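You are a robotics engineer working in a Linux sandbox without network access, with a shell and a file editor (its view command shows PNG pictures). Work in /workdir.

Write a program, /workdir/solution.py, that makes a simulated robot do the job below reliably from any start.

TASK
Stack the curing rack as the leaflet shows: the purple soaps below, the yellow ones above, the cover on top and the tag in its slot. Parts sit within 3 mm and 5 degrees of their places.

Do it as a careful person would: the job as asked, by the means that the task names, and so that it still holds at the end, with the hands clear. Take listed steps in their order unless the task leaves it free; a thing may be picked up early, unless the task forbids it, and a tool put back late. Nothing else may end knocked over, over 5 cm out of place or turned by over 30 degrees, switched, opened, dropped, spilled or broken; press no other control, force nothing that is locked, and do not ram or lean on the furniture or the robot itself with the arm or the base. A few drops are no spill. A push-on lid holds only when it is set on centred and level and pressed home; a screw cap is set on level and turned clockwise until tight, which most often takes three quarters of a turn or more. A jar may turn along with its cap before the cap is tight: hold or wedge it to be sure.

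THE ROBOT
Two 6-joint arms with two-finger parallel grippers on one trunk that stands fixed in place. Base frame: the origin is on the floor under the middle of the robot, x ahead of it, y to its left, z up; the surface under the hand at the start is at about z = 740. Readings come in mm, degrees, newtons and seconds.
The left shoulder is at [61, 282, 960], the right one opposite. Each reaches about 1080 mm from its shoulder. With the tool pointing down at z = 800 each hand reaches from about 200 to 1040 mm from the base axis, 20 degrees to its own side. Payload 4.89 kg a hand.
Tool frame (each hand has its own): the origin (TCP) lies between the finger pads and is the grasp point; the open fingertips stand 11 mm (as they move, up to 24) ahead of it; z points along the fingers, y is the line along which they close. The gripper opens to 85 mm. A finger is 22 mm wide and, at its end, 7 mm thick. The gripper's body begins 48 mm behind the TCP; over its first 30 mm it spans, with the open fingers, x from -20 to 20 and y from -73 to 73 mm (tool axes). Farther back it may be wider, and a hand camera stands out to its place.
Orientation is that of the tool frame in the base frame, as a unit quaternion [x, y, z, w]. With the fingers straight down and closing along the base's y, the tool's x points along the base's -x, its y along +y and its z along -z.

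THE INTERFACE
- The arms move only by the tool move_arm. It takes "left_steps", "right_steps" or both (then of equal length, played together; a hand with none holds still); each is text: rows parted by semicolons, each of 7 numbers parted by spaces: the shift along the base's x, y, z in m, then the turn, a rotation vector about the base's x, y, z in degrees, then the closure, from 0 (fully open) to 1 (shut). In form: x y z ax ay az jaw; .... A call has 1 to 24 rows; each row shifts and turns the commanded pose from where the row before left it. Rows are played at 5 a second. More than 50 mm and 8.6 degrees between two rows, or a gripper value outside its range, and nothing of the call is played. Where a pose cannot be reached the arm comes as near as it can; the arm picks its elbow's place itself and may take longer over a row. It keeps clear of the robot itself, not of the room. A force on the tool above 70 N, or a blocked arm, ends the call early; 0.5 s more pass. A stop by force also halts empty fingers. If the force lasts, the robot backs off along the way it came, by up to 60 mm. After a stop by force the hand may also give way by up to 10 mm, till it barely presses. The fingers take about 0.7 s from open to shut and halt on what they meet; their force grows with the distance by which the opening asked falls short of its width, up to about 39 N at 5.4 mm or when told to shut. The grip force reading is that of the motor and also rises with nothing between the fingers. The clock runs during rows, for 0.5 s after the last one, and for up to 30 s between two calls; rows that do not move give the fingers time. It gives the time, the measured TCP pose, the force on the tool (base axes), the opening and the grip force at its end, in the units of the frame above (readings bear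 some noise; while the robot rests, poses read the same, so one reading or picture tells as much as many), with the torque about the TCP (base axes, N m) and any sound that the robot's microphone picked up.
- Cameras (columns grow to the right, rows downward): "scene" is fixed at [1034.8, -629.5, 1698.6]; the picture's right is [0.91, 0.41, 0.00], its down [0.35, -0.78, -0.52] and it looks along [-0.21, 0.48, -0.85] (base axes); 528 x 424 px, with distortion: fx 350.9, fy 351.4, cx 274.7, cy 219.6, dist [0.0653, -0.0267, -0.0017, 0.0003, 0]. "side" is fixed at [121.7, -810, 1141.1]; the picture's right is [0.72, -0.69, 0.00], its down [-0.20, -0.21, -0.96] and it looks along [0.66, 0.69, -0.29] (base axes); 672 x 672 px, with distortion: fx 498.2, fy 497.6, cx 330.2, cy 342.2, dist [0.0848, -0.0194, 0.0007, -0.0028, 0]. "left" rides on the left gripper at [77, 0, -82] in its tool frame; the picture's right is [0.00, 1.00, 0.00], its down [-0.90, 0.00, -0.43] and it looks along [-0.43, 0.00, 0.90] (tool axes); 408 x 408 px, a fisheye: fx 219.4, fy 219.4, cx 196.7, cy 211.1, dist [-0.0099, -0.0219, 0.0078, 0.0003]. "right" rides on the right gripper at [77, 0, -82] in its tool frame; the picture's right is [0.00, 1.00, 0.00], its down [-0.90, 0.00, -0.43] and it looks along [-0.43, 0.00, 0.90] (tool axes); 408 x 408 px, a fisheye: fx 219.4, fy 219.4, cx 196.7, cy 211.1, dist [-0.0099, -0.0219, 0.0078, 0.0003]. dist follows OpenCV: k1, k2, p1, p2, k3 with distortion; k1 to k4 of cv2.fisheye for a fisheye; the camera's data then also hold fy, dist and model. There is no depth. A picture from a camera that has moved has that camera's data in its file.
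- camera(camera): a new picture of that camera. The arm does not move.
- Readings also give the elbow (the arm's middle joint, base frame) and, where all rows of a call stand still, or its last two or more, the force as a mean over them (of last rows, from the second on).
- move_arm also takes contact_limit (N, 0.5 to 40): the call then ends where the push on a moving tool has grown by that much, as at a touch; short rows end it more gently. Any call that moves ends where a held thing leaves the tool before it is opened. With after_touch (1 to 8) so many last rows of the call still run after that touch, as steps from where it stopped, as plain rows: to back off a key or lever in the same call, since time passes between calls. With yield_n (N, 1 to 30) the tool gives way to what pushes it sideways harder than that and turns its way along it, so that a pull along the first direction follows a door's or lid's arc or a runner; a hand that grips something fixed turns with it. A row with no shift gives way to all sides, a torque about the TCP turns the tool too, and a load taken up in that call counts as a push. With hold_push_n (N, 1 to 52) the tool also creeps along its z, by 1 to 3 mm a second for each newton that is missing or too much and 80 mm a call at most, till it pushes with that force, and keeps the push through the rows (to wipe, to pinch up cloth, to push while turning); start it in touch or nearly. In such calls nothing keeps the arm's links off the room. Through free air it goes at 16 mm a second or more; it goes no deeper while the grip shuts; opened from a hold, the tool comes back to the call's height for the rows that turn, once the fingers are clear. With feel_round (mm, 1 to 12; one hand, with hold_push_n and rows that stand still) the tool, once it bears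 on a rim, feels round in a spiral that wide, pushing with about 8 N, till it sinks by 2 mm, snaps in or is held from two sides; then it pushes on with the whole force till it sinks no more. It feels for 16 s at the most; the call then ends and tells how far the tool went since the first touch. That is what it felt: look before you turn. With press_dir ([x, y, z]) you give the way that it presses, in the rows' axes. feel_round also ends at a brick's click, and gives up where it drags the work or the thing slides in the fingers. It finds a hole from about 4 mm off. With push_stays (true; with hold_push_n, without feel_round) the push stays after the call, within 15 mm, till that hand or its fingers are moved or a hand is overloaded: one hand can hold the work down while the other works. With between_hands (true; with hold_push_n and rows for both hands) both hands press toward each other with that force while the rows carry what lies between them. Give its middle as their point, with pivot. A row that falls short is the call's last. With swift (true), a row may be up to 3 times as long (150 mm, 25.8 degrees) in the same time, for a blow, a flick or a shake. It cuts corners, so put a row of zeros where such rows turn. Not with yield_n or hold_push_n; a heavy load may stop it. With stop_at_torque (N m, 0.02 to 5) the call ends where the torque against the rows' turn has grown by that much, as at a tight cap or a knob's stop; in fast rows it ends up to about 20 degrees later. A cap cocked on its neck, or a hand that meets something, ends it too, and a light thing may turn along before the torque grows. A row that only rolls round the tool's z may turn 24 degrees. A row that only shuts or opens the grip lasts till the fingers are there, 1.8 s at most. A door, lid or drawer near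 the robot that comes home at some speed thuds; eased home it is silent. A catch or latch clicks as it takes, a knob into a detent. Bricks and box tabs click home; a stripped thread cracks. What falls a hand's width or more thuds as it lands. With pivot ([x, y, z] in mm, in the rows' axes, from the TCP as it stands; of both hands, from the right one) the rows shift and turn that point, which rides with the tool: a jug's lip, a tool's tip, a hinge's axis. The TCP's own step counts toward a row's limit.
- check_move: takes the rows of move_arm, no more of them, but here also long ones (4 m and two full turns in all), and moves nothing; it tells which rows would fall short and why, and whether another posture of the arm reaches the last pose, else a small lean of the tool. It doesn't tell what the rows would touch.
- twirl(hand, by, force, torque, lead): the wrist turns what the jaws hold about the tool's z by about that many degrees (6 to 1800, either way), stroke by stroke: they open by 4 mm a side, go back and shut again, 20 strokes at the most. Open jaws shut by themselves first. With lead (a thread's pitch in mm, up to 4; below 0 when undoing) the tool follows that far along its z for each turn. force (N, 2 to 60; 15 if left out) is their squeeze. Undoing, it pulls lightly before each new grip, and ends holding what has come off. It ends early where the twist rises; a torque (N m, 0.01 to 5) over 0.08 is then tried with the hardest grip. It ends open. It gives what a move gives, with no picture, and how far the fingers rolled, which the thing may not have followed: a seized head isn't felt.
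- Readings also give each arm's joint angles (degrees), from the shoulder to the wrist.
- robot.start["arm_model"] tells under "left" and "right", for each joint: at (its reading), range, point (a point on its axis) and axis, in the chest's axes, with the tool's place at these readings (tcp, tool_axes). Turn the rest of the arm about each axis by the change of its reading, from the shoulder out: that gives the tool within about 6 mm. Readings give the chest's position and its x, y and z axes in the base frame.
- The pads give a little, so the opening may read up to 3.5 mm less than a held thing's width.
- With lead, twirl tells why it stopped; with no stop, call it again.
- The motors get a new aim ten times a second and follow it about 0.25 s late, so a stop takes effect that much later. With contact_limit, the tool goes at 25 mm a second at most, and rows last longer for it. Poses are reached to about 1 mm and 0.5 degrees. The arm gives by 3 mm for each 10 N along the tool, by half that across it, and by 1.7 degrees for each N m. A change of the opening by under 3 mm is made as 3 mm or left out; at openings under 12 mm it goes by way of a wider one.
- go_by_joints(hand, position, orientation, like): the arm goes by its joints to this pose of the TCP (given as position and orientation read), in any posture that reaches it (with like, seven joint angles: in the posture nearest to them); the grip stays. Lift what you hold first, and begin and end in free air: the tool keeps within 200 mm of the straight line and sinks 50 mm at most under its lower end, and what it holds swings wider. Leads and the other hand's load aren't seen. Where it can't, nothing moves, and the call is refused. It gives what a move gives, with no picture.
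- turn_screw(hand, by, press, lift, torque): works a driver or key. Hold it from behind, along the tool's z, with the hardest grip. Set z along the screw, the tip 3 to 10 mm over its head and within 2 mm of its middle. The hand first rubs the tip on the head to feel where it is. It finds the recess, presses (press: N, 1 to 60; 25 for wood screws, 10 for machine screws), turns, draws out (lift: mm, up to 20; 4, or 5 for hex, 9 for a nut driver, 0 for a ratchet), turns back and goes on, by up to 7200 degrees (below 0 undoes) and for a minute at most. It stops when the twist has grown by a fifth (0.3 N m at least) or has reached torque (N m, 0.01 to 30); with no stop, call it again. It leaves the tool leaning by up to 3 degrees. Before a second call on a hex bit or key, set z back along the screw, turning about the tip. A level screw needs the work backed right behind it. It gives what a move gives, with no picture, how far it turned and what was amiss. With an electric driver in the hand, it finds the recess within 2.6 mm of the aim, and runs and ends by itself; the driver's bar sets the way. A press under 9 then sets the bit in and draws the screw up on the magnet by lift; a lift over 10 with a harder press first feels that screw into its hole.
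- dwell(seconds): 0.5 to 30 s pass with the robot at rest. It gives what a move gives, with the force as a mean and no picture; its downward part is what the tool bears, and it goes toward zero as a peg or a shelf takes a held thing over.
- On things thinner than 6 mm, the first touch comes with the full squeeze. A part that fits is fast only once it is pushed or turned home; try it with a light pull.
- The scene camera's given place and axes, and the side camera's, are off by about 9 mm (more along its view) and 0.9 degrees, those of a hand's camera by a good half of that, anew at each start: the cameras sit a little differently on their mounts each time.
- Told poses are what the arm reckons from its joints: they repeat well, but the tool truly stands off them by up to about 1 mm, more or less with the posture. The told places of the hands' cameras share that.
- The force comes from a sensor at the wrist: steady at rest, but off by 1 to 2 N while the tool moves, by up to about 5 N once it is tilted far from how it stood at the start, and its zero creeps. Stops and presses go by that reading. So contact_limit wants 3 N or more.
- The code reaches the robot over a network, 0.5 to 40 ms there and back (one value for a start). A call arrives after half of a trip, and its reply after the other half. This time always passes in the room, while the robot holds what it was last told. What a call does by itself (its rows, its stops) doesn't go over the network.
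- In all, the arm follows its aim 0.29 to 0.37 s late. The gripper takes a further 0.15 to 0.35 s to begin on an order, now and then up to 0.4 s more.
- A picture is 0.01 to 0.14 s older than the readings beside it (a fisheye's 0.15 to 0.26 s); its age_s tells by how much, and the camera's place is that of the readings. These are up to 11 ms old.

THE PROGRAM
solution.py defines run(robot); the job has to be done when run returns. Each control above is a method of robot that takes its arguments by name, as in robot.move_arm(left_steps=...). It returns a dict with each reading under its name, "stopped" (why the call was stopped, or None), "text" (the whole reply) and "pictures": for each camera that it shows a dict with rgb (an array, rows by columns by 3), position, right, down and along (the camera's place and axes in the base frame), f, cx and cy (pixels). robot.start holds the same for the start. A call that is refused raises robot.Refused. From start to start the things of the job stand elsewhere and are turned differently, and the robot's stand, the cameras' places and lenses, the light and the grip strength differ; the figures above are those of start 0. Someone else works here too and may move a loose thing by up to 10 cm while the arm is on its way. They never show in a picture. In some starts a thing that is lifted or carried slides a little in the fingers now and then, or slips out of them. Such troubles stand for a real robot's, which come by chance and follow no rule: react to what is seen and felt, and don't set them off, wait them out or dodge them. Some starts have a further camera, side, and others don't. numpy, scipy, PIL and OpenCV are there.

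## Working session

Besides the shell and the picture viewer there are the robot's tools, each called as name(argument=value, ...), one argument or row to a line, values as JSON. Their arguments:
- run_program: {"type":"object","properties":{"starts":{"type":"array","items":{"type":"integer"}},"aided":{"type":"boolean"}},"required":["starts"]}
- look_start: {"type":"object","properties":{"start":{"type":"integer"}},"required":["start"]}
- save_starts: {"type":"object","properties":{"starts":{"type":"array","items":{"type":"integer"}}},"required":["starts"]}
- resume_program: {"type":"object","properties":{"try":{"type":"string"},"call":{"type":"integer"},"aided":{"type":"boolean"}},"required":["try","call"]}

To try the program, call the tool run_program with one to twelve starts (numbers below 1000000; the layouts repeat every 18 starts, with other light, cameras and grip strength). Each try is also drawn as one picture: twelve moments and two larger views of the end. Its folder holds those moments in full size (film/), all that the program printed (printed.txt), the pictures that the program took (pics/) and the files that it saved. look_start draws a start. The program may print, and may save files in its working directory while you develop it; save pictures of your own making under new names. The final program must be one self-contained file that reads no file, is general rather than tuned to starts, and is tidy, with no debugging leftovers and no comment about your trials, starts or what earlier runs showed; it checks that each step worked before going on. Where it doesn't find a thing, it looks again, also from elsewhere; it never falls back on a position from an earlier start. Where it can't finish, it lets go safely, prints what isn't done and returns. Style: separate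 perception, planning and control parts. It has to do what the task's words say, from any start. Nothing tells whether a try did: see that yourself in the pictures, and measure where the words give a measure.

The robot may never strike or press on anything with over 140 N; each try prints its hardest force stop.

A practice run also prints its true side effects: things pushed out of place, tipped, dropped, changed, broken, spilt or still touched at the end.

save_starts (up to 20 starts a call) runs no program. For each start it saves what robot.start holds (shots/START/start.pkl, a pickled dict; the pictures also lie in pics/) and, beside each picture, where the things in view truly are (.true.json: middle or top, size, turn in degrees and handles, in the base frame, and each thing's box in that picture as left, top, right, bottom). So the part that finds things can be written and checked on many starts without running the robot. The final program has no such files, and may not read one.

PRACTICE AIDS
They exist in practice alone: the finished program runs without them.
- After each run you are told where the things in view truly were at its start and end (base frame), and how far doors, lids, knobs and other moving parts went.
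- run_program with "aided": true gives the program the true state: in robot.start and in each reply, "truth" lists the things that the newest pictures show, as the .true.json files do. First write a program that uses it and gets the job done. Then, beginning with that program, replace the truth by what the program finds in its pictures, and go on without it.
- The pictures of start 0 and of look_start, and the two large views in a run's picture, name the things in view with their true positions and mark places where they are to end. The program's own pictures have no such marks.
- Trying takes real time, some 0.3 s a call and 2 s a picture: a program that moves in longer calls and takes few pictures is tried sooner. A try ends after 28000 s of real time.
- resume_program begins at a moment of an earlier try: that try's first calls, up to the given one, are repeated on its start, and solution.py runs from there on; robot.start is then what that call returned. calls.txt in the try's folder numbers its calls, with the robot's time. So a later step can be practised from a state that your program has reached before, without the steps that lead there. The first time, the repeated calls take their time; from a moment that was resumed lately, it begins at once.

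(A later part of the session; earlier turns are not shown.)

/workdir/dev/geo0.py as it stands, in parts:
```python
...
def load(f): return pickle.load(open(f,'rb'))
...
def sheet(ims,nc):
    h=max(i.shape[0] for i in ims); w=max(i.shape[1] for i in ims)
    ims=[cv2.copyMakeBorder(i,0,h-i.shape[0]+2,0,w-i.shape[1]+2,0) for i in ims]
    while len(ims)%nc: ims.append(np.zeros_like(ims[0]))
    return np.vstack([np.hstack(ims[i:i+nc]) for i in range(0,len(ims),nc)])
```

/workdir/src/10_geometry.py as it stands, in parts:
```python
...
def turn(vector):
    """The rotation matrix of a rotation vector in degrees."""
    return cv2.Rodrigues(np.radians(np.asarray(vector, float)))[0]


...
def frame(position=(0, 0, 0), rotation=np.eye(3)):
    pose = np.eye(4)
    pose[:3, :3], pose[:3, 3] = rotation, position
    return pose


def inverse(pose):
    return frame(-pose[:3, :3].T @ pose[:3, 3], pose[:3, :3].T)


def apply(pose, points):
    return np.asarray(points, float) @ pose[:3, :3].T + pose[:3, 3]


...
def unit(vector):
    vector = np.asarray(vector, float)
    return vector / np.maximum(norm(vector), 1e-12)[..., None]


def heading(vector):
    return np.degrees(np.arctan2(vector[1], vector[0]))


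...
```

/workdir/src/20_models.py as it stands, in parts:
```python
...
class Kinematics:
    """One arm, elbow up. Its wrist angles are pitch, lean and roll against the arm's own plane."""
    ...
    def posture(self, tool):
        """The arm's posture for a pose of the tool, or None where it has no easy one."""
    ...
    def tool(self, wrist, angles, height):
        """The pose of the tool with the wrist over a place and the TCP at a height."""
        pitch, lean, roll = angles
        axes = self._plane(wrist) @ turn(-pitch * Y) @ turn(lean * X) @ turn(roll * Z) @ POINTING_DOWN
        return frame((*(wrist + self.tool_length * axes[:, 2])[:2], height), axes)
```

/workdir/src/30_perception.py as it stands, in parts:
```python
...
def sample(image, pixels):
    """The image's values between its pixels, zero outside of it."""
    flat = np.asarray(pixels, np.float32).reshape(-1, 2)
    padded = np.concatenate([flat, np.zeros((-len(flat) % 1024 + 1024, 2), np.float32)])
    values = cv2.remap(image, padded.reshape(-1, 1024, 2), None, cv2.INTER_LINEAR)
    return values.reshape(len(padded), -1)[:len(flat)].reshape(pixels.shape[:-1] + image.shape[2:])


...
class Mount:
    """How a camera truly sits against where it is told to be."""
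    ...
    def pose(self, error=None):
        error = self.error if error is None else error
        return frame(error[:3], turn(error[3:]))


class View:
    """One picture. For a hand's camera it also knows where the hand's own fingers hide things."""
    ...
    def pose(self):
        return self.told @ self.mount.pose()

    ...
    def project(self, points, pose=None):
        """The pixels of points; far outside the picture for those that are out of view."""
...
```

```bash
cd /workdir && cat src/30_perception.py dev/t4.py dev/xlib.py dev/geo0.py
```

```text
# ======================================================================================
# Perception: pictures in, poses of parts out
# ======================================================================================

def ramp(values, low, high):
    return np.clip((values - low) / (high - low), 0, 1)


def sample(image, pixels):
    """The image's values between its pixels, zero outside of it."""
    flat = np.asarray(pixels, np.float32).reshape(-1, 2)
    padded = np.concatenate([flat, np.zeros((-len(flat) % 1024 + 1024, 2), np.float32)])
    values = cv2.remap(image, padded.reshape(-1, 1024, 2), None, cv2.INTER_LINEAR)
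    return values.reshape(len(padded), -1)[:len(flat)].reshape(pixels.shape[:-1] + image.shape[2:])


def colour_maps(rgb):
    """How much each pixel looks like each of the kit's colours; the mat gives the white balance."""
    smooth = cv2.GaussianBlur(rgb, (0, 0), 0.6)
    logs = np.log(smooth + 4)
    red, blue, bright = logs[..., 0] - logs[..., 1], logs[..., 2] - logs[..., 1], smooth.max(2)
    mat = (np.abs(red + 0.24) < 0.13) & (np.abs(blue + 0.1) < 0.17) & (bright > 45)
    level = 110.0
    if mat.sum() > 2000:
        red, blue = red - 0.22 - np.median(red[mat]), blue - 0.10 - np.median(blue[mat])
        level = np.median(bright[mat])
    lit, warm = ramp(bright, 0.15 * level, 0.3 * level), ramp(red, -0.12, -0.04)
    maps = np.empty((8,) + red.shape, np.float32)
    maps[GREEN] = lit * (1 - warm) * ramp(blue, -0.35, -0.25)
    maps[TEAL] = lit * ramp(-red, 0.32, 0.45) * ramp(blue, -0.35, -0.2)
    maps[RED] = lit * ramp(red + 0.3 * blue, 0.16, 0.26)
    maps[PURPLE] = lit * warm * ramp(blue, -0.02, 0.1) * ramp(bright, 0.35 * level, 0.55 * level)
    maps[YELLOW] = lit * ramp(-blue - 2.2 * red, 0.12, 0.35) * ramp(-blue, 0.18, 0.3) * warm
    maps[CLOTH] = lit * warm * ramp(-np.abs(blue + 0.06), -0.18, -0.1) * (1 - maps[RED])
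    maps[WOOD] = lit * warm * ramp(-blue, 0.1, 0.18) * (1 - maps[RED]) * (1 - maps[YELLOW])
    maps[DARK] = ramp(-bright / np.maximum(cv2.dilate(bright, np.ones((13, 13))), 1), -0.6, -0.35)
    return maps


class Mount:
    """How a camera truly sits against where it is told to be."""

    def __init__(self):
        self.error = np.zeros(6)
        self.calibrated = False

    def pose(self, error=None):
        error = self.error if error is None else error
        return frame(error[:3], turn(error[3:]))


class View:
    """One picture. For a hand's camera it also knows where the hand's own fingers hide things."""

    FIELD = np.radians(59.0)

    def __init__(self, picture, mount, tool=None, opening=FULL_OPENING):
        axes = np.column_stack([picture["right"], picture["down"], picture["along"]])
        self.told = frame(picture["position"], Rotation.from_matrix(axes).as_matrix())
        self.mount, self.tool = mount, tool
        self.focal = np.array([picture["f"], picture.get("fy", picture["f"])], float)
        self.centre = np.array([picture["cx"], picture["cy"]], float)
        self.fisheye = picture.get("model") == "fisheye"
        self.lens = np.concatenate([np.ravel(picture.get("dist", [])), np.zeros(5)])[:5]
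        rgb = np.asarray(picture["rgb"], np.float32)
        self.colours = colour_maps(rgb)
        self.tones = cv2.GaussianBlur(np.sqrt(rgb + 10), (0, 0), 0.7)
        self.own = Boxes.join([] if tool is None else [fingers(opening).at(tool), PALM.at(tool)])

    @property
    def pose(self):
        return self.told @ self.mount.pose()

    @property
    def eye(self):
        return self.pose[:3, 3]

    def project(self, points, pose=None):
        """The pixels of points; far outside the picture for those that are out of view."""
        pose = self.pose if pose is None else pose
        local = (points - pose[:3, 3]) @ pose[:3, :3]
        off_axis = np.maximum(norm(local[..., :2]), 1e-9)
        angle = np.arctan2(off_axis, local[..., 2])
        k = self.lens
        if self.fisheye:
            s = angle ** 2
            radius = angle * (1 + s * (k[0] + s * (k[1] + s * (k[2] + s * k[3]))))
        else:
            s = np.tan(np.minimum(angle, 0.9)) ** 2
            radius = np.where(angle < 0.9, np.sqrt(s) * (1 + s * (k[0] + s * (k[1] + s * k[4]))), 10.0)
        return self.centre + self.focal * local[..., :2] * (radius / off_axis)[..., None]

    def covers(self, points, margin=2.0):
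        """Which points lie in the picture and are not behind the hand's own fingers."""
        pixels, rays = self.project(points), unit(points - self.eye)
        size = np.array(self.tones.shape[1::-1])
        inside = (pixels > 3).all(1) & (pixels < size - 4).all(1) & (rays @ self.pose[:3, 2] > np.cos(self.FIELD))
        hidden = self.own.grown(margin).cast(self.eye, rays, np.zeros(len(self.own.half), bool))[0]
        return inside & (hidden > norm(points - self.eye))

    def open_area(self):
        """A mask of the pixels that show the room and not the hand."""
        height, width = self.tones.shape[:2]
        mask = np.ones((height, width), np.float32)
        if self.tool is not None:
            pixels = np.stack(np.meshgrid(np.arange(width), np.arange(height)), -1)
            mask[norm((pixels - self.centre) / self.focal) > self.FIELD - 0.03] = 0
            weights = np.linspace(0, 1, 5)[:, None, None, None]
            for corners in self.own.grown(2.0 if self.mount.calibrated else 6.0).corners().reshape(-1, 8, 3):
                points = (corners[:, None] * weights + corners * (1 - weights)).reshape(-1, 3)
                cv2.fillConvexPoly(mask, cv2.convexHull(self.project(points).astype(np.int32)), 0)
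        return mask


class Scene:
    """Parts gathered for casting rays at them."""

    def __init__(self, parts):
        self.boxes = Boxes.join(part.shape.boxes.at(part.pose) for part in parts)
        self.round = np.concatenate([part.shape.round for part in parts])
        self.colours = np.concatenate([part.shape.colours for part in parts] + [[-1]])

    def cast(self, eye, points):
        """Depth, colour and normal of what is first met on the way to each point."""
        depth, which, normal = self.boxes.cast(eye, unit(points - eye), self.round)
        return np.minimum(depth, 1e4), self.colours[which], normal


def visible_edges(part, view, others):
    """The points of a part's edges that a view should show, and the ways across them there."""
    eye = view.eye
    outline = part.shape.outline(apply(inverse(part.pose), eye))
    outline = outline[view.covers(apply(part.pose, outline[:, 0]))]
    points, tangents = apply(part.pose, outline[:, 0]), outline[:, 1] @ part.pose[:3, :3].T
    distance = norm(points - eye)
    sideways = np.cross(tangents, unit(points - eye))
    aside = unit(sideways) * (0.7 * distance / view.focal[0])[:, None]
    scene = Scene([part] + [other for other in others if other is not part])
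    one, other = scene.cast(eye, points + aside), scene.cast(eye, points - aside)
    differs = (one[1] != other[1]) | ((one[2] * other[2]).sum(1) < 0.9) | (np.abs(one[0] - other[0]) > 12)
    keep = differs & (scene.cast(eye, points)[0] > distance - 0.8) & (norm(sideways) > 0.25)
    along = unit(view.project(points + 0.1 * tangents) - view.project(points))[keep]
    return outline[keep, 0], along[:, ::-1] * (1, -1)


class Trace:
    """The contrast that a view shows along lines across the expected edges of a part."""

    STEP = 0.5

    def __init__(self, part, view, others, reach):
        self.part, self.view = part, view
        self.local, self.across = visible_edges(part, view, others)
        self.pixels = view.project(apply(part.pose, self.local))
        self.offsets = np.arange(-reach - 0.5, reach + 0.6, self.STEP)
        steps = np.arange(-reach - 1.5, reach + 1.6, self.STEP)
        lines = self.pixels[:, None] + steps[:, None] * self.across[:, None]
        along = self.across[:, None, ::-1] * (1, -1)
        tones = sum(sample(view.tones, lines + shift * along) for shift in (-1, 0, 1)) / 3
        self.contrast = norm(tones[:, 4:] - tones[:, :-4])

    def offsets_for(self, pose, camera=None):
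        """How far the edges would lie from where they were expected, for other poses."""
        return ((self.view.project(apply(pose, self.local), camera) - self.pixels) * self.across).sum(1)

    def peaks(self, reach):
        """The offset of the likeliest edge on each line, and a weight: zero where there is none."""
        before, at, after = self.contrast[:, :-2], self.contrast[:, 1:-1], self.contrast[:, 2:]
        offsets = self.offsets[1:-1]
        merit = at * (at >= before) * (at > after) * np.exp(-(offsets / reach) ** 2)
        rows, best = np.arange(len(at)), merit.argmax(1)
        before, at, after = before[rows, best], at[rows, best], after[rows, best]
        fine = 0.5 * self.STEP * (before - after) / np.minimum(before + after - 2 * at, -1e-6)
        return offsets[best] + np.clip(fine, -0.5, 0.5), ramp(at, 0.25, 1.2) * (merit[rows, best] > 0)


Fit = namedtuple("Fit", "pose share count")


def varied(pose, change, axes):
    return moved(pose, axes @ change[:3], axes @ change[3:])


def align(part, views, others, spread, axes):
    """Searches within the spread for the pose whose edges meet the most contrast."""
    traces = [Trace(part, view, others, 14) for view in views]
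    contrast = np.concatenate([trace.contrast for trace in traces])
    if len(contrast) < 10:
        return part.pose
    merit = contrast / (contrast + 1.0)
    slopes = np.column_stack([np.concatenate([t.offsets_for(varied(part.pose, step, axes)) for t in traces])
                              for step in 0.1 * np.diag(spread)]) / 0.1
    rows = np.arange(len(merit))[::1 + len(merit) // 300]
    dice = np.random.default_rng(0)
    elite = np.zeros((1, 6))
    for width, blur in ((1.0, 3.0), (0.4, 2.0), (0.2, 1.0), (0.08, 0.5), (0.04, 0.5)):
        smooth = cv2.GaussianBlur(merit, (21, 1), blur)
        tries = np.concatenate([elite, elite[dice.integers(len(elite), size=900)] + width * dice.normal(size=(900, 6))])
        columns = np.rint((tries @ slopes[rows].T - traces[0].offsets[0]) / Trace.STEP).astype(int)
        scores = smooth[rows, np.clip(columns, 0, merit.shape[1] - 1)].mean(1) - 0.002 * (tries ** 2).sum(1)
        elite = tries[np.argsort(-scores)[:12]]
    return varied(part.pose, elite[0] * spread, axes)


def fit(part, views, others, spread, axes=np.eye(3), search=True):
    """Fits a part to the edges in views. `spread`: how far off it may be, along and about the axes."""
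    spread = np.asarray(spread, float)
    trial = Part(part.shape, part.pose)
    others = [other for other in others if other is not part]
    if search:
        trial.pose = align(trial, views, others, spread, axes)
    for reach in (2.5, 1.5, 1.2):
        traces = [Trace(trial, view, others, 3) for view in views]
        seen, weight = (np.concatenate(v) for v in zip(*(trace.peaks(reach) for trace in traces)))
        if len(seen) < 10:
            return Fit(part.pose, 0.0, len(seen))
        slopes = np.column_stack([np.concatenate([t.offsets_for(varied(trial.pose, step, axes)) for t in traces])
                                  for step in 0.01 * np.eye(6)]) / 0.01
        strayed = np.concatenate([axes.T @ v for v in difference(part.pose, trial.pose)])
        change = np.zeros(6)
        for _ in range(6):
            trust = weight / (1 + ((slopes @ change - seen) / (0.35 * reach)) ** 2) ** 2
            change = np.linalg.solve(slopes.T * trust @ slopes + np.diag(spread ** -2),
                                     slopes.T @ (trust * seen) - strayed / spread ** 2)
        trial.pose = varied(trial.pose, change, axes)
    share = np.mean((np.abs(slopes @ change - seen) < 0.8) & (weight > 0.1))
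    return Fit(trial.pose, share, len(seen))


def calibrate(mount, part, views, poses):
    """Finds the mount's error from views of one level part and the poses that each of them gave."""
    corners = part.shape.hull.corners()
    in_camera = [apply(inverse(view.pose) @ pose, corners) for view, pose in zip(views, poses)]

    def pose_of(values):
        return frame(values[6:9], turn(values[9:]) @ poses[0][:3, :3])

    def priors(values):
        return [values[:3] / 8, values[3:6] / 1.0, values[9:11] / 0.3]

    def rough(values):
        camera, points = mount.pose(values[:6]), apply(pose_of(values), corners)
        gaps = [(apply(view.told @ camera, seen) - points)[:, :2].ravel() for view, seen in zip(views, in_camera)]
        return np.concatenate(gaps + priors(values) + [values[8:9] - poses[0][2, 3]])

    values = least_squares(rough, np.r_[mount.error, poses[0][:3, 3], 0, 0, 0], loss="soft_l1").x
    for reach in (4.0, 2.5, 1.5, 1.2):
        mount.error, part.pose = values[:6], pose_of(values)
        traces = [Trace(part, view, [], 5) for view in views]
        peaks = [trace.peaks(reach) for trace in traces]

        def fine(values):
            camera, pose = mount.pose(values[:6]), pose_of(values)
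            gaps = [(trace.offsets_for(pose, trace.view.told @ camera) - seen) * weight
                    for trace, (seen, weight) in zip(traces, peaks)]
            return np.concatenate(gaps + priors(values))

        values = least_squares(fine, values, loss="soft_l1", f_scale=0.3 * reach, max_nfev=12).x
    mount.error, part.pose = values[:6], pose_of(values)
    return np.mean(np.concatenate([(np.abs(seen) < 1.0) & (weight > 0.1) for seen, weight in peaks]))


import sys,time; sys.path.insert(0,'dev')
for f in ('00_head','10_geometry','20_models','30_perception'): exec(open(f'src/{f}.py').read())
import geo0 as g
M=Mount(); M.error=np.load('tmp/m14r.npy'); M.calibrated=True
def V(n,r):
    p=g.load(f'runs/{r}_start14/{n}.pkl'); s=p['state']
    v=View(p,M,frame(s['right_position'],Rotation.from_quat(s['right_orientation']).as_matrix()),s['right_grip_width']); v.rgb=p['rgb']; return v
ims=[]
for n,r in(('cal3','004'),('p1','005'),('p3','005'),('t3','006')):
    v=V(n,r); o=np.clip(v.rgb[...,::-1]*2.2,0,255).astype(np.uint8); m=v.open_area()>0
    v.own=v.own.grown(-2); m0=v.open_area()>0
    o[m0&~cv2.erode(m0.astype(np.uint8),np.ones((3,3))).astype(bool)]=(0,0,255); ims.append(o[150:])
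    pal=np.array([(60,120,60),(130,175,200),(0,0,255),(255,255,0),(255,0,180),(0,255,255),(255,255,255),(80,0,0)],float)
    ims.append(np.clip(np.einsum('khw,kc->hwc',v.colours,pal),0,255).astype(np.uint8)[:258])
cv2.imwrite('tmp/a.png',g.sheet(ims[::2]+ims[1::2],4))
M.error=np.zeros(6); views=[V(f'cal{i}','004') for i in (0,2,3,4,5,6,7,8)]; b=Part(BASE,frame((762,-16,749))); t=time.time()
fits=[fit(b,[v],[],(6,6,4,.01,.01,1)) for v in views]
for f in fits: print(np.round(f.pose[:3,3],1),round(f.share,2),f.count)
print(time.time()-t, calibrate(M,b,views,[f.pose for f in fits]),np.round(M.error,2),np.round(b.position,2),np.round(turn_of(b.pose[:3,:3]),2),time.time()-t)
for v in views: f=fit(b,[v],[],(3,3,3,.01,.01,1)); print(np.round(f.pose[:3,3],1),round(f.share,2),f.count,end=';')
import numpy as np, cv2, pickle, json
from scipy.spatial.transform import Rotation as Rot
DOWN=np.diag([-1.,1.,-1.])
def rz(a): return Rot.from_euler('z',a,degrees=True).as_matrix()
def ry(a): return Rot.from_euler('y',a,degrees=True).as_matrix()
def rx(a): return Rot.from_euler('x',a,degrees=True).as_matrix()
class X:
    def __init__(s,robot):
        s.r=robot; s.last=robot.start; s.jaw={'left':0.,'right':0.}; s.n=0; s.log=[]
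    def pose(s,h):
        return np.array(s.last[h+'_position'],float), Rot.from_quat(s.last[h+'_orientation']).as_matrix()
    def go(s,h,p=None,R=None,jaw=None,step=45,ang=8,hold=0,**kw):
        p0,R0=s.pose(h)
        p=p0 if p is None else np.array(p,float); R=R0 if R is None else R
        if jaw is not None: s.jaw[h]=jaw
        d=p-p0; w=Rot.from_matrix(R@R0.T).as_rotvec(degrees=True)
        n=max(1,int(np.ceil(max(np.linalg.norm(d)/step,np.linalg.norm(w)/ang))))
        rows=[' '.join('%.6f'%v for v in [*(d/n/1000),*(w/n),s.jaw[h]])]*n+['0 0 0 0 0 0 %.4f'%s.jaw[h]]*hold
        while rows:
            s.last=s.r.move_arm(**{h+'_steps':';'.join(rows[:24])},**kw); rows=rows[24:]
            if s.last['stopped']: print('STOPPED',s.last['stopped']); break
        p1,R1=s.pose(h)
        print(h,'t',s.last['clock'],'at',p1,'err',np.round(p1-p,2),'ang %.2f'%np.degrees(Rot.from_matrix(R1@R.T).magnitude()),'F',s.last[h+'_ft_force'],'T',s.last[h+'_ft_torque'],'w',s.last[h+'_grip_width'],s.last[h+'_grasp_force'],list(s.last.get('pictures',{})))
        return s.last
    def pic(s,c,name):
        r=s.r.camera(camera=c); p=r['pictures'][c]
        p=dict(p); p['state']={k:v for k,v in s.last.items() if k not in('pictures',)}
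        pickle.dump(p,open(name+'.pkl','wb')); cv2.imwrite(name+'.png',p['rgb'][:,:,::-1]); return r
def lookat(target,dist,az,el,roll=0):
    """tool pose whose camera looks at target from azimuth az (direction of view), elevation el (90 = down)"""
    Rc=np.array([[0,1,0],[-0.9023,0,-0.4312],[-0.4312,0,0.9023]]).T
    al=rz(az)@np.array([np.cos(np.radians(el)),0,-np.sin(np.radians(el))])
    right=rz(az)@np.array([0,1.,0]); down=np.cross(al,right)
    C=np.stack([right,down,al],1)@rz(roll)
    R=Rot.from_matrix(C@Rc.T).as_matrix(); c=np.array(target)-al*dist
    return c-R@np.array([77,0,-82.]),R
import numpy as np, cv2, pickle
from scipy.spatial.transform import Rotation as Rot
from scipy.optimize import least_squares
def load(f): return pickle.load(open(f,'rb'))
def campose(p,m=np.zeros(6)):
    R=np.stack([p['right'],p['down'],p['along']],1).astype(float); R=Rot.from_matrix(R).as_matrix()
    return np.array(p['position'])+R@m[:3], R@Rot.from_rotvec(m[3:],degrees=True).as_matrix()
def proj(p,P,m=np.zeros(6)):
    c,R=campose(p,m); q=(np.asarray(P,float)-c)@R; r=np.hypot(q[...,0],q[...,1]); t=np.arctan2(r,q[...,2]); k=p['dist']
    s=t*(1+k[0]*t**2+k[1]*t**4+k[2]*t**6+k[3]*t**8)/np.maximum(r,1e-9)
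    return np.stack([p['f']*s*q[...,0]+p['cx'],p['fy']*s*q[...,1]+p['cy']],-1)
def ray(p,uv,m=np.zeros(6)):
    c,R=campose(p,m); uv=np.asarray(uv,float); x=(uv[...,0]-p['cx'])/p['f']; y=(uv[...,1]-p['cy'])/p['fy']; d=np.hypot(x,y); t=d.copy(); k=p['dist']
    for _ in range(10): t=d/(1+k[0]*t**2+k[1]*t**4+k[2]*t**6+k[3]*t**8)
    s=np.sin(t)/np.maximum(d,1e-9)
    return c,np.stack([x*s,y*s,np.cos(t)],-1)@R.T
def ortho(p,o,ex,ey,xs,ys,m=np.zeros(6)):
    P=np.array(o)+xs[None,:,None]*np.array(ex)+ys[:,None,None]*np.array(ey)
    uv=proj(p,P,m).astype(np.float32); return cv2.remap(p['rgb'],uv[...,0],uv[...,1],cv2.INTER_CUBIC)
def hole(p,c,m):
    c=np.array(c,float)
    for it in range(3):
        w=9 if it==0 else 7.5
        g=np.arange(-w,w+.01,.25); im=ortho(p,c,[1,0,0],[0,1,0],g,g,m).astype(float)[...,0]
        X,Y=np.meshgrid(g,g); r=np.hypot(X,Y); hi=np.median(im[(r>w-1.5)&(r<w)]); lo=np.percentile(im[r<w],3)
        if hi<1.6*lo: return None
        W=np.clip((hi-im)/(hi-lo)*2.5-.6,0,1)*(r<w)
        c[:2]+=[(W*X).sum()/W.sum(),(W*Y).sum()/W.sum()]
    return proj(p,c,m),2*np.sqrt(W.sum()/16/np.pi)
def gridded(p,o,ex,ey,xr,yr,m,res=.2,tick=10,gain=1.6):
    xs=np.arange(xr[0],xr[1],res); ys=np.arange(yr[0],yr[1],res)
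    im=np.clip(ortho(p,o,ex,ey,xs,ys,m)[...,::-1]*gain,0,255).astype(np.uint8).copy()
    for x in range(int(np.ceil(xr[0]/tick))*tick,int(xr[1]),tick):
        u=int(round((x-xr[0])/res)); im[::4,u]=(255,255,255); cv2.putText(im,str(x),(u+1,10),0,.35,(0,255,255),1)
    for y in range(int(np.ceil(yr[0]/tick))*tick,int(yr[1]),tick):
        u=int(round((y-yr[0])/res)); im[u,::4]=(255,255,255); cv2.putText(im,str(y),(0,u-1),0,.35,(0,255,255),1)
    return im
def sheet(ims,nc):
    h=max(i.shape[0] for i in ims); w=max(i.shape[1] for i in ims)
    ims=[cv2.copyMakeBorder(i,0,h-i.shape[0]+2,0,w-i.shape[1]+2,0) for i in ims]
    while len(ims)%nc: ims.append(np.zeros_like(ims[0]))
    return np.vstack([np.hstack(ims[i:i+nc]) for i in range(0,len(ims),nc)])
```

View /workdir/start0/pics/000_scene.png

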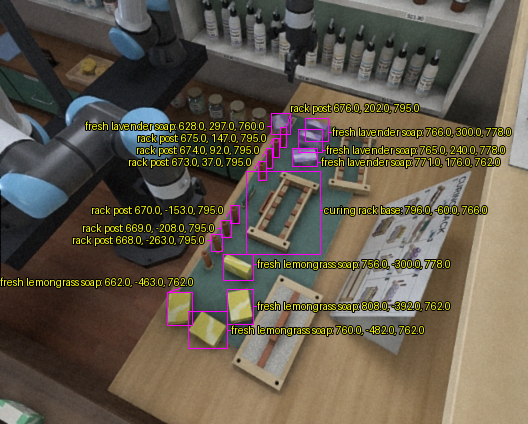

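View /workdir/start0/pics/000_side.png

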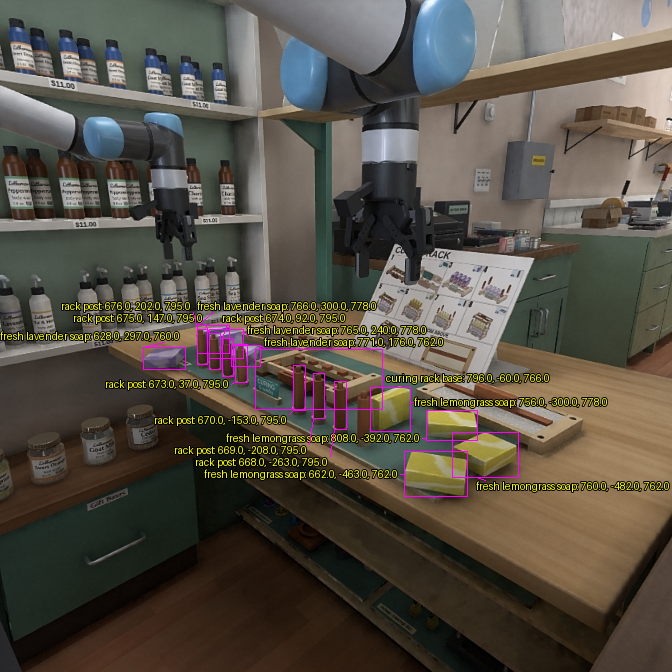

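```bash
cd /workdir && ls shots/0 shots/0/pics && python3 -c "
import pickle
s=pickle.load(open('shots/0/start.pkl','rb'))
print(s.keys()); print(s['pictures'].keys()); print({k:v for k,v in s['pictures']['left'].items() if k!='rgb'}); print(s['arm_model'])
" && head -c 1500 shots/0/pics/*scene.true.json; cat dev/mont.py
```

```text
shots/0:
pics
start.pkl

shots/0/pics:
000_left.json
000_left.png
000_left.true.json
000_right.json
000_right.png
000_right.true.json
000_scene.json
000_scene.png
000_scene.true.json
000_side.json
000_side.png
000_side.true.json
dict_keys(['stopped', 'text', 'clock', 'left_position', 'left_orientation', 'left_ft_force', 'left_ft_torque', 'left_grip_width', 'left_grasp_force', 'left_joint angles', 'left_elbow', 'right_position', 'right_orientation', 'right_ft_force', 'right_ft_torque', 'right_grip_width', 'right_grasp_force', 'right_joint angles', 'right_elbow', 'chest position', 'chest axes', 'pictures', 'arm_model'])
dict_keys(['scene', 'right', 'left', 'side'])
{'position': array([ 606.5,  292.3, 1080.4]), 'right': array([-6.0e-04,  1.0e+00,  1.2e-03]), 'down': array([0.9023, 0.    , 0.4312]), 'along': array([ 0.4312,  0.0014, -0.9023]), 'f': 219.4, 'cx': 196.7, 'cy': 211.1, 'fy': 219.4, 'dist': array([-0.0099, -0.0219,  0.0078,  0.0003]), 'model': 'fisheye', 'age_s': 0.259}
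{'left': {'at': [-0.51, 20.38, 0.0, 87.0, 107.38, 90.03, -0.44], 'range': [[-170.0, 170.0], [-95.0, 112.0], [0.0, 0.0], [2.0, 164.0], [-66.0, 273.0], [-170.0, 170.0], [-175.0, 175.0]], 'point': [[60.0, 420.0, 0.0], [61.2, 282.0, 0.0], [61.2, 282.0, 0.0], [208.1, 414.3, 398.4], [582.2, 417.7, 281.3], [583.3, 290.7, 281.3], [683.3, 291.6, 181.3]], 'axis': [[0.0, 0.0, -1.0], [-0.0089, 1.0, 0.0], [0.0, 0.0, 0.0], [-0.0089, 1.0, 0.0], [0.0089, -1.0, 0.0], [1.0, 0.0089, 0.0], [0.0, -0.0006, 1.0]], 'slides': [False, False, False, False, False, False, False], 'tcp': [683.3, 291.7, 39.2], 'tool_axes': [[-1.0, -0.0013, 0.0], [-0.0013, 1.0, 0.0006], [0.0, 0.0006, -1.0]]}, 'right': {'at': [-5.29, 18.1, 0.0, 85.44, 103.51, 89.99, -5.37], 'range': [[-170.0, 170.0], [-95.0, 112.0], [0.0, 0.0], [2.0, 164.0], [-66.0, 273.0], [-170.0, 170.0], [-175.0, 175.0]], 'point': [[60.0, -420.0, 0.0], [72.7, -282.6, 0.0], [72.7, -282.6, 0.0], [192.1, -425.2, 404.0], [571.6, -460.3, 312.2], [583.3, -333.8, 312.2], [682.8, -343.0, 212.2]], 'axis': [[0.0, 0.0, 1.0], [0.0921, 0.9957, 0.0], [0.0, 0.0, 0.0], [0.0921, 0.9957, 0.0], [-0.0921, -0.9957, 0.0], [-0.9957, 0.0921, 0.0004], [-0.0004, 0.0002, -1.0]], 'slides': [False, False, False, False, False, False, False], 'tcp': [682.8, -343.0, 70.2], 'tool_axes': [[-1.0, -0.0015, 0.0004], [-0.0015, 1.0, 0.0002], [-0.0004, 0.0002, -1.0]]}}
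{"time_s": 0.0, "things": [{"name": "curing rack base", "centre": [796.0, -60.0, 766.0], "size": [260.0, 136.0, 34.0], "yaw": -91.0, "tilt": 0, "foot_top_z": [749.0, 783.0], "box": [246, 171, 320, 254]}, {"name": "fresh lavender soap", "centre": [771.0, 176.0, 762.0], "size": [26.0, 80.0, 58.0], "yaw": -179.0, "tilt": 90, "foot_top_z": [749.0, 775.0], "box": [292, 148, 317, 166]}, {"name": "rack post", "centre": [673.0, 37.0, 795.0], "size": [20.0, 20.0, 92.0], "yaw": -91.0, "tilt": 0, "foot_top_z": [749.0, 841.0], "box": [258, 161, 266, 180]}, {"name": "fresh lavender soap", "centre": [628.0, 297.0, 760.0], "size": [26.0, 80.0, 58.0], "yaw": 179.0, "tilt": 79, "foot_top_z": [737.0, 783.0], "box": [271, 113, 290, 134]}, {"name": "rack post", "centre": [674.0, 92.0, 795.0], "size": [20.0, 20.0, 92.0], "yaw": -91.0, "tilt": 0, "foot_top_z": [749.0, 841.0], "box": [266, 148, 272, 168]}, {"name": "fresh lavender soap", "centre": [765.0, 240.0, 778.0], "size": [26.0, 80.0, 58.0], "yaw": -90.0, "tilt": 0, "foot_top_z": [749.0, 807.0], "box": [298, 129, 322, 152]}, {"name": "rack post", "centre": [675.0, 147.0, 795.0], "size": [20.0, 20.0, 92.0], "yaw": -91.0, "tilt": 0, "foot_top_z": [749.0, 841.0], "box": [273, 138, 279, 157]}, {"name": "fresh lavender soap", "centre": [766.0, 300.0, 778.0], "size": [26.0, 80.0, 58.0], "yaw": -94.0, "tilt": 0, "foot_top_z": [749.0, 807.0], "box": [305, 118, 328, 141]}, {"name": "rack post", "centre": [676.0, 202.0, 795.0], "size": [20.0, 20.0, 92.import sys,cv2,numpy as np
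out=sys.argv[1]; sc=float(sys.argv[2]); nc=int(sys.argv[3]); ims=[]
for f in sys.argv[4:]:
    im=cv2.imread(f); im=cv2.resize(im,None,fx=sc,fy=sc,interpolation=cv2.INTER_CUBIC if sc>=1 else cv2.INTER_AREA)
    cv2.putText(im,f.split('/')[-1][:-4],(4,16),0,0.55,(0,255,255),1); ims.append(im)
h=max(i.shape[0] for i in ims); w=max(i.shape[1] for i in ims)
ims=[cv2.copyMakeBorder(i,0,h-i.shape[0],0,w-i.shape[1],0) for i in ims]
while len(ims)%nc: ims.append(np.zeros_like(ims[0]))
cv2.imwrite(out,np.vstack([np.hstack(ims[i:i+nc]) for i in range(0,len(ims),nc)]))
```

```bash
cd /workdir && cat > dev/env.py <<'EOF'
import sys,time,glob,pickle,json
sys.path.insert(0,'dev')
for f in sorted(glob.glob('src/*.py')): exec(compile(open(f).read(),f,'exec'))
import geo0 as g
np.set_printoptions(suppress=True,precision=2,linewidth=170)
def start(n): return pickle.load(open(f'shots/{n}/start.pkl','rb'))
def truth(n):
    out={}
    for f in glob.glob(f'shots/{n}/pics/*.true.json'):
        for t in json.load(open(f))['things']: out[(t['name'],tuple(t['centre']))]=t
    return list(out.values())
def toolpose(s,h): return frame(s[h+'_position'],Rotation.from_quat(s[h+'_orientation']).as_matrix())
def start_views(s):
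    out={}
    for c,p in s['pictures'].items():
        v=View(p,Mount(),toolpose(s,c) if c in HANDS else None); v.rgb=p['rgb']; out[c]=v
    return out
def kit_frame(n):
    T=truth(n); P=np.array([t['centre'] for t in T if t['name']=='rack post'])
    d=np.linalg.svd(P[:,:2]-P[:,:2].mean(0))[2][0]; d=d*np.sign(d[1]); yaw=heading(d)-90
    b=[t for t in T if 'base' in t['name']][0]['centre']
    R=turn(yaw*Z); L=(P-b)@R; y0=L[:,1].max()-260 if np.sum(L[:,1]>0)==4 else L[:,1].min()+260
    return frame(np.array([b[0],b[1],749])+R@[L[:,0].mean()+124,y0,0],R)
EOF
cat > dev/t5.py <<'EOF'
exec(open('dev/env.py').read())
ims=[]
for n in (0,2,4,7,11,14):
    s=start(n); V=start_views(s); K=kit_frame(n)
    xs=np.arange(450,-330,-2.5); ys=np.arange(800,-750,-2.5)
    P=apply(K,np.stack([*np.meshgrid(xs,ys,indexing='ij'),np.zeros((len(xs),len(ys)))],-1))
    v=V['scene']; im=sample(v.rgb,v.project(P))[...,::-1]; im=np.clip(im*1.5,0,255).astype(np.uint8).copy()
    for x in range(-300,451,100): im[int((450-x)/2.5),::5]=255
    for y in range(-700,801,100): im[::5,int((800-y)/2.5)]=255
    im[180,:]=(0,255,255); im[:,320]=(0,255,255)
    cv2.putText(im,str(n),(5,15),0,.6,(0,0,255),2); ims.append(im)
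cv2.imwrite('tmp/a.png',g.sheet(ims,2))
for n in range(18): K=kit_frame(n); print(n,K[:2,3],round(heading(K[:3,0]),1),start(n)['pictures']['scene']['position'],apply(inverse(K),start(n)['pictures']['scene']['position']))
EOF
python3 dev/t5.py
```

```text
0 [795.5  -60.06] -1.0 [1034.8 -629.5 1698.6] [ 248.91 -565.3   949.6 ]
1 [854. -65.] 0.0 [ 476.3  569.4 1542.5] [-377.7  634.4  793.5]
2 [588.25 473.92] 44.8 [ 711.8 -134.6 1690. ] [-341.02 -518.9   941.  ]
3 [854. -65.] 0.0 [ 633.5 -730.1 1718.1] [-220.5 -665.1  969.1]
4 [754. -15.] 0.0 [1051.8  637.2 1650.6] [297.8 652.2 901.6]
5 [854. -65.] 0.0 [ 1203.9 -1357.4  1955.4] [  349.9 -1292.4  1206.4]
6 [855.58 -15.91] -1.9 [  514.9 -1106.9  1575.9] [ -304.94 -1101.52   826.9 ]
7 [754.  35.] 0.0 [ 464.2 -737.4 1424. ] [-289.8 -772.4  675. ]
8 [804. -15.] 0.0 [ 551.  -741.3 1485.2] [-253.  -726.3  736.2]
9 [837.32 -27.83] -0.4 [ 521.1 -761.  1592. ] [-311.27 -735.28  843.  ]
10 [804.  35.] 0.0 [ 530.  -528.8 1730.3] [-274.  -563.8  981.3]
11 [854.  35.] 0.0 [ 838.4 -740.2 1445.4] [ -15.6 -775.2  696.4]
12 [803.3  -50.35] -0.6 [ -206.2 -1238.8  1794.3] [ -996.34 -1199.5   1045.3 ]
13 [808.59  33.14] 1.4 [ 518.9 -704.9 1469.1] [-307.81 -730.67  720.1 ]
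14 [760.47 -16.34] -0.2 [ 775.2  648.3 1554.3] [ 12.91 664.68 805.3 ]
15 [804.  35.] 0.0 [ 746.3 -598.5 1633.7] [ -57.7 -633.5  884.7]
16 [754.  35.] 0.0 [ 516.6 -610.6 1748.4] [-237.4 -645.6  999.4]
17 [754. -65.] 0.0 [ -259.7 -1207.2  1827.5] [-1013.7 -1142.2  1078.5]
```

View /workdir/tmp/a.png

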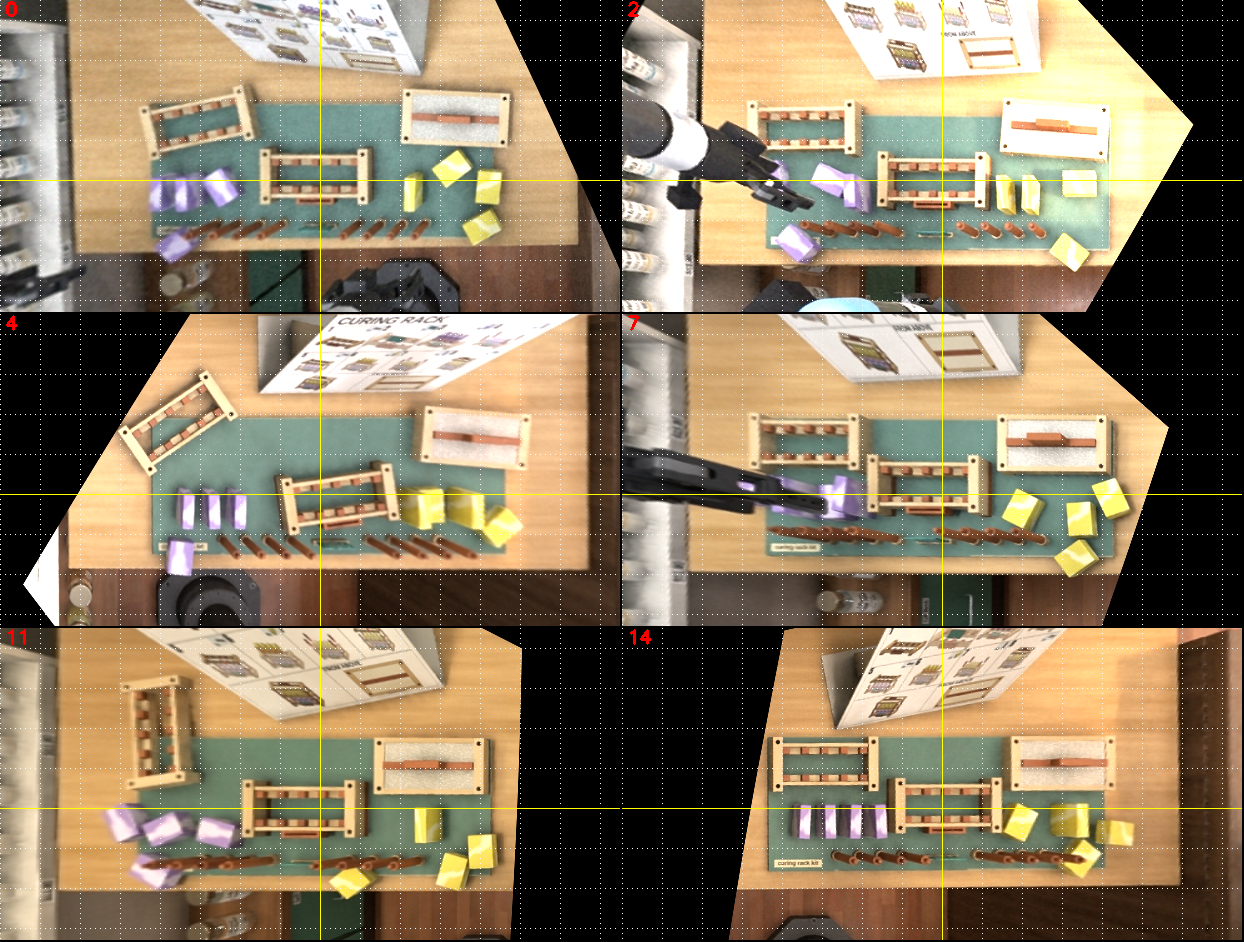

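```bash
cd /workdir && cat > dev/t6.py <<'EOF'
exec(open('dev/env.py').read())
s=start(0); V=start_views(s); K=kit_frame(0)
def ray(v,uv):
    f=lambda d: v.project((v.eye+v.pose[:3,:3]@np.r_[d,1.]*1000)[None])[0]-uv
    return v.pose[:3,:3]@unit(np.r_[least_squares(f,[0,0.]).x,1.])
def line(a,b):
    n=[np.cross(ray(v,np.array(p)),ray(v,np.array(q))) for v,p,q in (a,b)]
    d=unit(np.cross(*n)); A=np.array([n[0],n[1],d]); P=np.linalg.solve(A,[n[0]@a[0].eye,n[1]@b[0].eye,d@K[:3,3]])
    return apply(inverse(K),P)+[0,0,749],K[:3,:3].T@d
print('plank',line((V['scene'],(499,0),(447,424)),(V['side'],(300,103),(672,33))))
def tri(a,b):
    A=sum(np.eye(3)-np.outer(d,d) for d in (ray(v,np.array(p)) for v,p in(a,b))); B=sum((np.eye(3)-np.outer(ray(v,np.array(p)),ray(v,np.array(p))))@v.eye for v,p in (a,b))
    return apply(inverse(K),np.linalg.solve(A,B))+[0,0,749]
print('leaflet top right',tri((V['scene'],(471,172)),(V['side'],(533,258))),'bottom right',tri((V['scene'],(397,353)),(V['side'],(492,389))))
print('shelf',line((V['scene'],(240,70),(428,122)),(V['side'],(0,347),(100,338))))
for n in (0,2,5):
    s=start(n); chest=frame(s['chest position'],np.array(s['chest axes']).T)
    for h in HANDS:
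        k=Kinematics(s['arm_model'][h],chest); T=toolpose(s,h); p=k.posture(T)
        print(n,h,np.array([k.upper_arm,k.forearm,k.tool_length,k.offset,k.wrist_length]),p.angles,round(p.bend,1),s[h+'_joint angles'],p.links[3][0],s[h+'_elbow'],np.abs(k.tool(p.wrist,p.angles,T[2,3])-T).max())
ks=Kinematics(start(14)['arm_model']['right'],frame(start(14)['chest position'],np.array(start(14)['chest axes']).T))
for f in sorted(glob.glob('runs/004_start14/cal*.pkl')):
    s=g.load(f)['state']; T=toolpose(s,'right'); p=ks.posture(T)
    print(p and (p.angles,round(p.bend,1),p.links[3][0],np.abs(ks.tool(p.wrist,p.angles,T[2,3])-T).max().round(3)),s['right_joint angles'],s['right_elbow'])
EOF
python3 dev/t6.py
```

```text
plank (array([ 333.91,   25.35, 1363.42]), array([ 0.07, -1.  ,  0.  ]))
leaflet top right [ 436.54 -121.79 1079.59] bottom right [ 461.95 -200.46  646.38]
shelf (array([-123.96,  569.04,  755.74]), array([ 0.97,  0.21, -0.15]))
0 left [ 425.04  392.03  242.1  -133.99   99.98] [-0.   -0.   -0.44] 87.1 [-0.5, 20.4, 0.0, 87.0, 107.4, 90.0, -0.4] [ 207.69  421.46 1358.67] [208.0, 413.8, 1358.1] 1.1102230246251565e-16
0 right [425.   392.   242.04 133.97  99.83] [-0.   -0.    5.36] 85.5 [-5.3, 18.1, 0.0, 85.4, 103.5, 90.0, -5.4] [ 191.68 -432.04 1364.13] [192.0, -425.0, 1363.9] 5.637851296924623e-18
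2 left [ 424.97  392.03  242.05 -134.03  100.02] [ -0.    -0.   -29.13] 120.7 [-29.2, -17.0, 0.0, 120.7, 103.7, 90.0, -29.2] [ -48.21  359.9  1366.51] [-44.9, 354.0, 1367.1] 1.3393758590849114e-17
2 right [425.08 392.   241.92 133.82 100.2 ] [  0.07   0.09 -39.66] 83.7 [39.7, 22.3, 0.0, 83.6, 105.9, 90.0, 39.7] [ 183.55 -317.37 1353.62] [179.1, -312.1, 1352.9] 1.1102230246251565e-16
5 left [ 424.96  392.05  242.06 -134.09   99.79] [ 0.03 -0.11 13.95] 97.3 [13.8, 5.6, 0.0, 97.4, 103.0, 89.9, 13.9] [ 100.51  410.08 1382.69] [98.9, 402.8, 1382.8] 4.440892098500626e-16
5 right [424.96 392.02 241.92 134.   100.34] [-0.   -0.   10.72] 89.6 [-10.7, 10.4, 0.0, 89.7, 100.1, 90.0, -10.7] [ 134.86 -434.11 1377.84] [137.0, -427.1, 1377.9] 1.5755759630640491e-18
(array([ -0.45,   0.42, -21.15]), np.float64(60.9), array([ 329.65, -315.67, 1271.52]), np.float64(0.0)) [21.1, 42.9, 0.0, 60.8, 103.2, 89.5, 21.1] [326.9, -309.1, 1270.9]
None [18.1, 73.2, 0.0, 4.7, 59.3, 84.2, 17.1] [445.1, -287.0, 1082.9]
(array([-4.46, -3.37, 38.86]), np.float64(50.9), array([ 367.03, -301.71, 1229.12]), np.float64(0.0)) [21.1, 50.8, 0.0, 50.8, 97.0, 93.4, -38.9] [365.0, -294.9, 1229.0]
(array([-1.87, -5.19, 68.52]), np.float64(53.6), array([ 361.75, -301.26, 1234.82]), np.float64(0.0)) [21.5, 49.8, 0.0, 53.5, 101.4, 95.2, -68.6] [359.0, -295.1, 1234.9]
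(array([ 0.84, -5.48, 98.45]), np.float64(56.5), array([ 356.17, -303.11, 1241.59]), np.float64(0.0)) [21.5, 48.5, 0.0, 56.4, 105.7, 95.5, -98.4] [354.0, -297.2, 1241.9]
(array([16.75,  9.72, 28.51]), np.float64(90.9), array([ 282.17, -360.8 , 1317.39]), np.float64(0.0)) [14.9, 32.8, 0.0, 90.9, 140.4, 80.2, -28.5] [280.0, -353.8, 1317.1]
(array([ -3.96,   3.96, -49.35]), np.float64(52.4), array([ 367.14, -310.9 , 1232.85]), np.float64(0.0)) [19.5, 50.1, 0.0, 52.3, 98.4, 86.0, 49.4] [365.0, -304.0, 1233.0]
(array([  0.52,  10.53, -92.04]), np.float64(60.0), array([ 356.63, -330.12, 1250.85]), np.float64(0.0)) [16.9, 46.8, 0.0, 60.0, 107.4, 79.5, 92.1] [354.1, -322.9, 1251.2]
(array([ 22.06, -10.31, -24.31]), np.float64(94.5), array([ 259.99, -320.55, 1321.52]), np.float64(0.0)) [26.4, 31.7, 0.0, 94.4, 148.2, 100.3, 24.2] [257.2, -314.1, 1322.1]
None [18.0, 73.5, 0.0, 5.9, 59.9, 83.7, 16.8] [445.2, -286.8, 1081.0]
```

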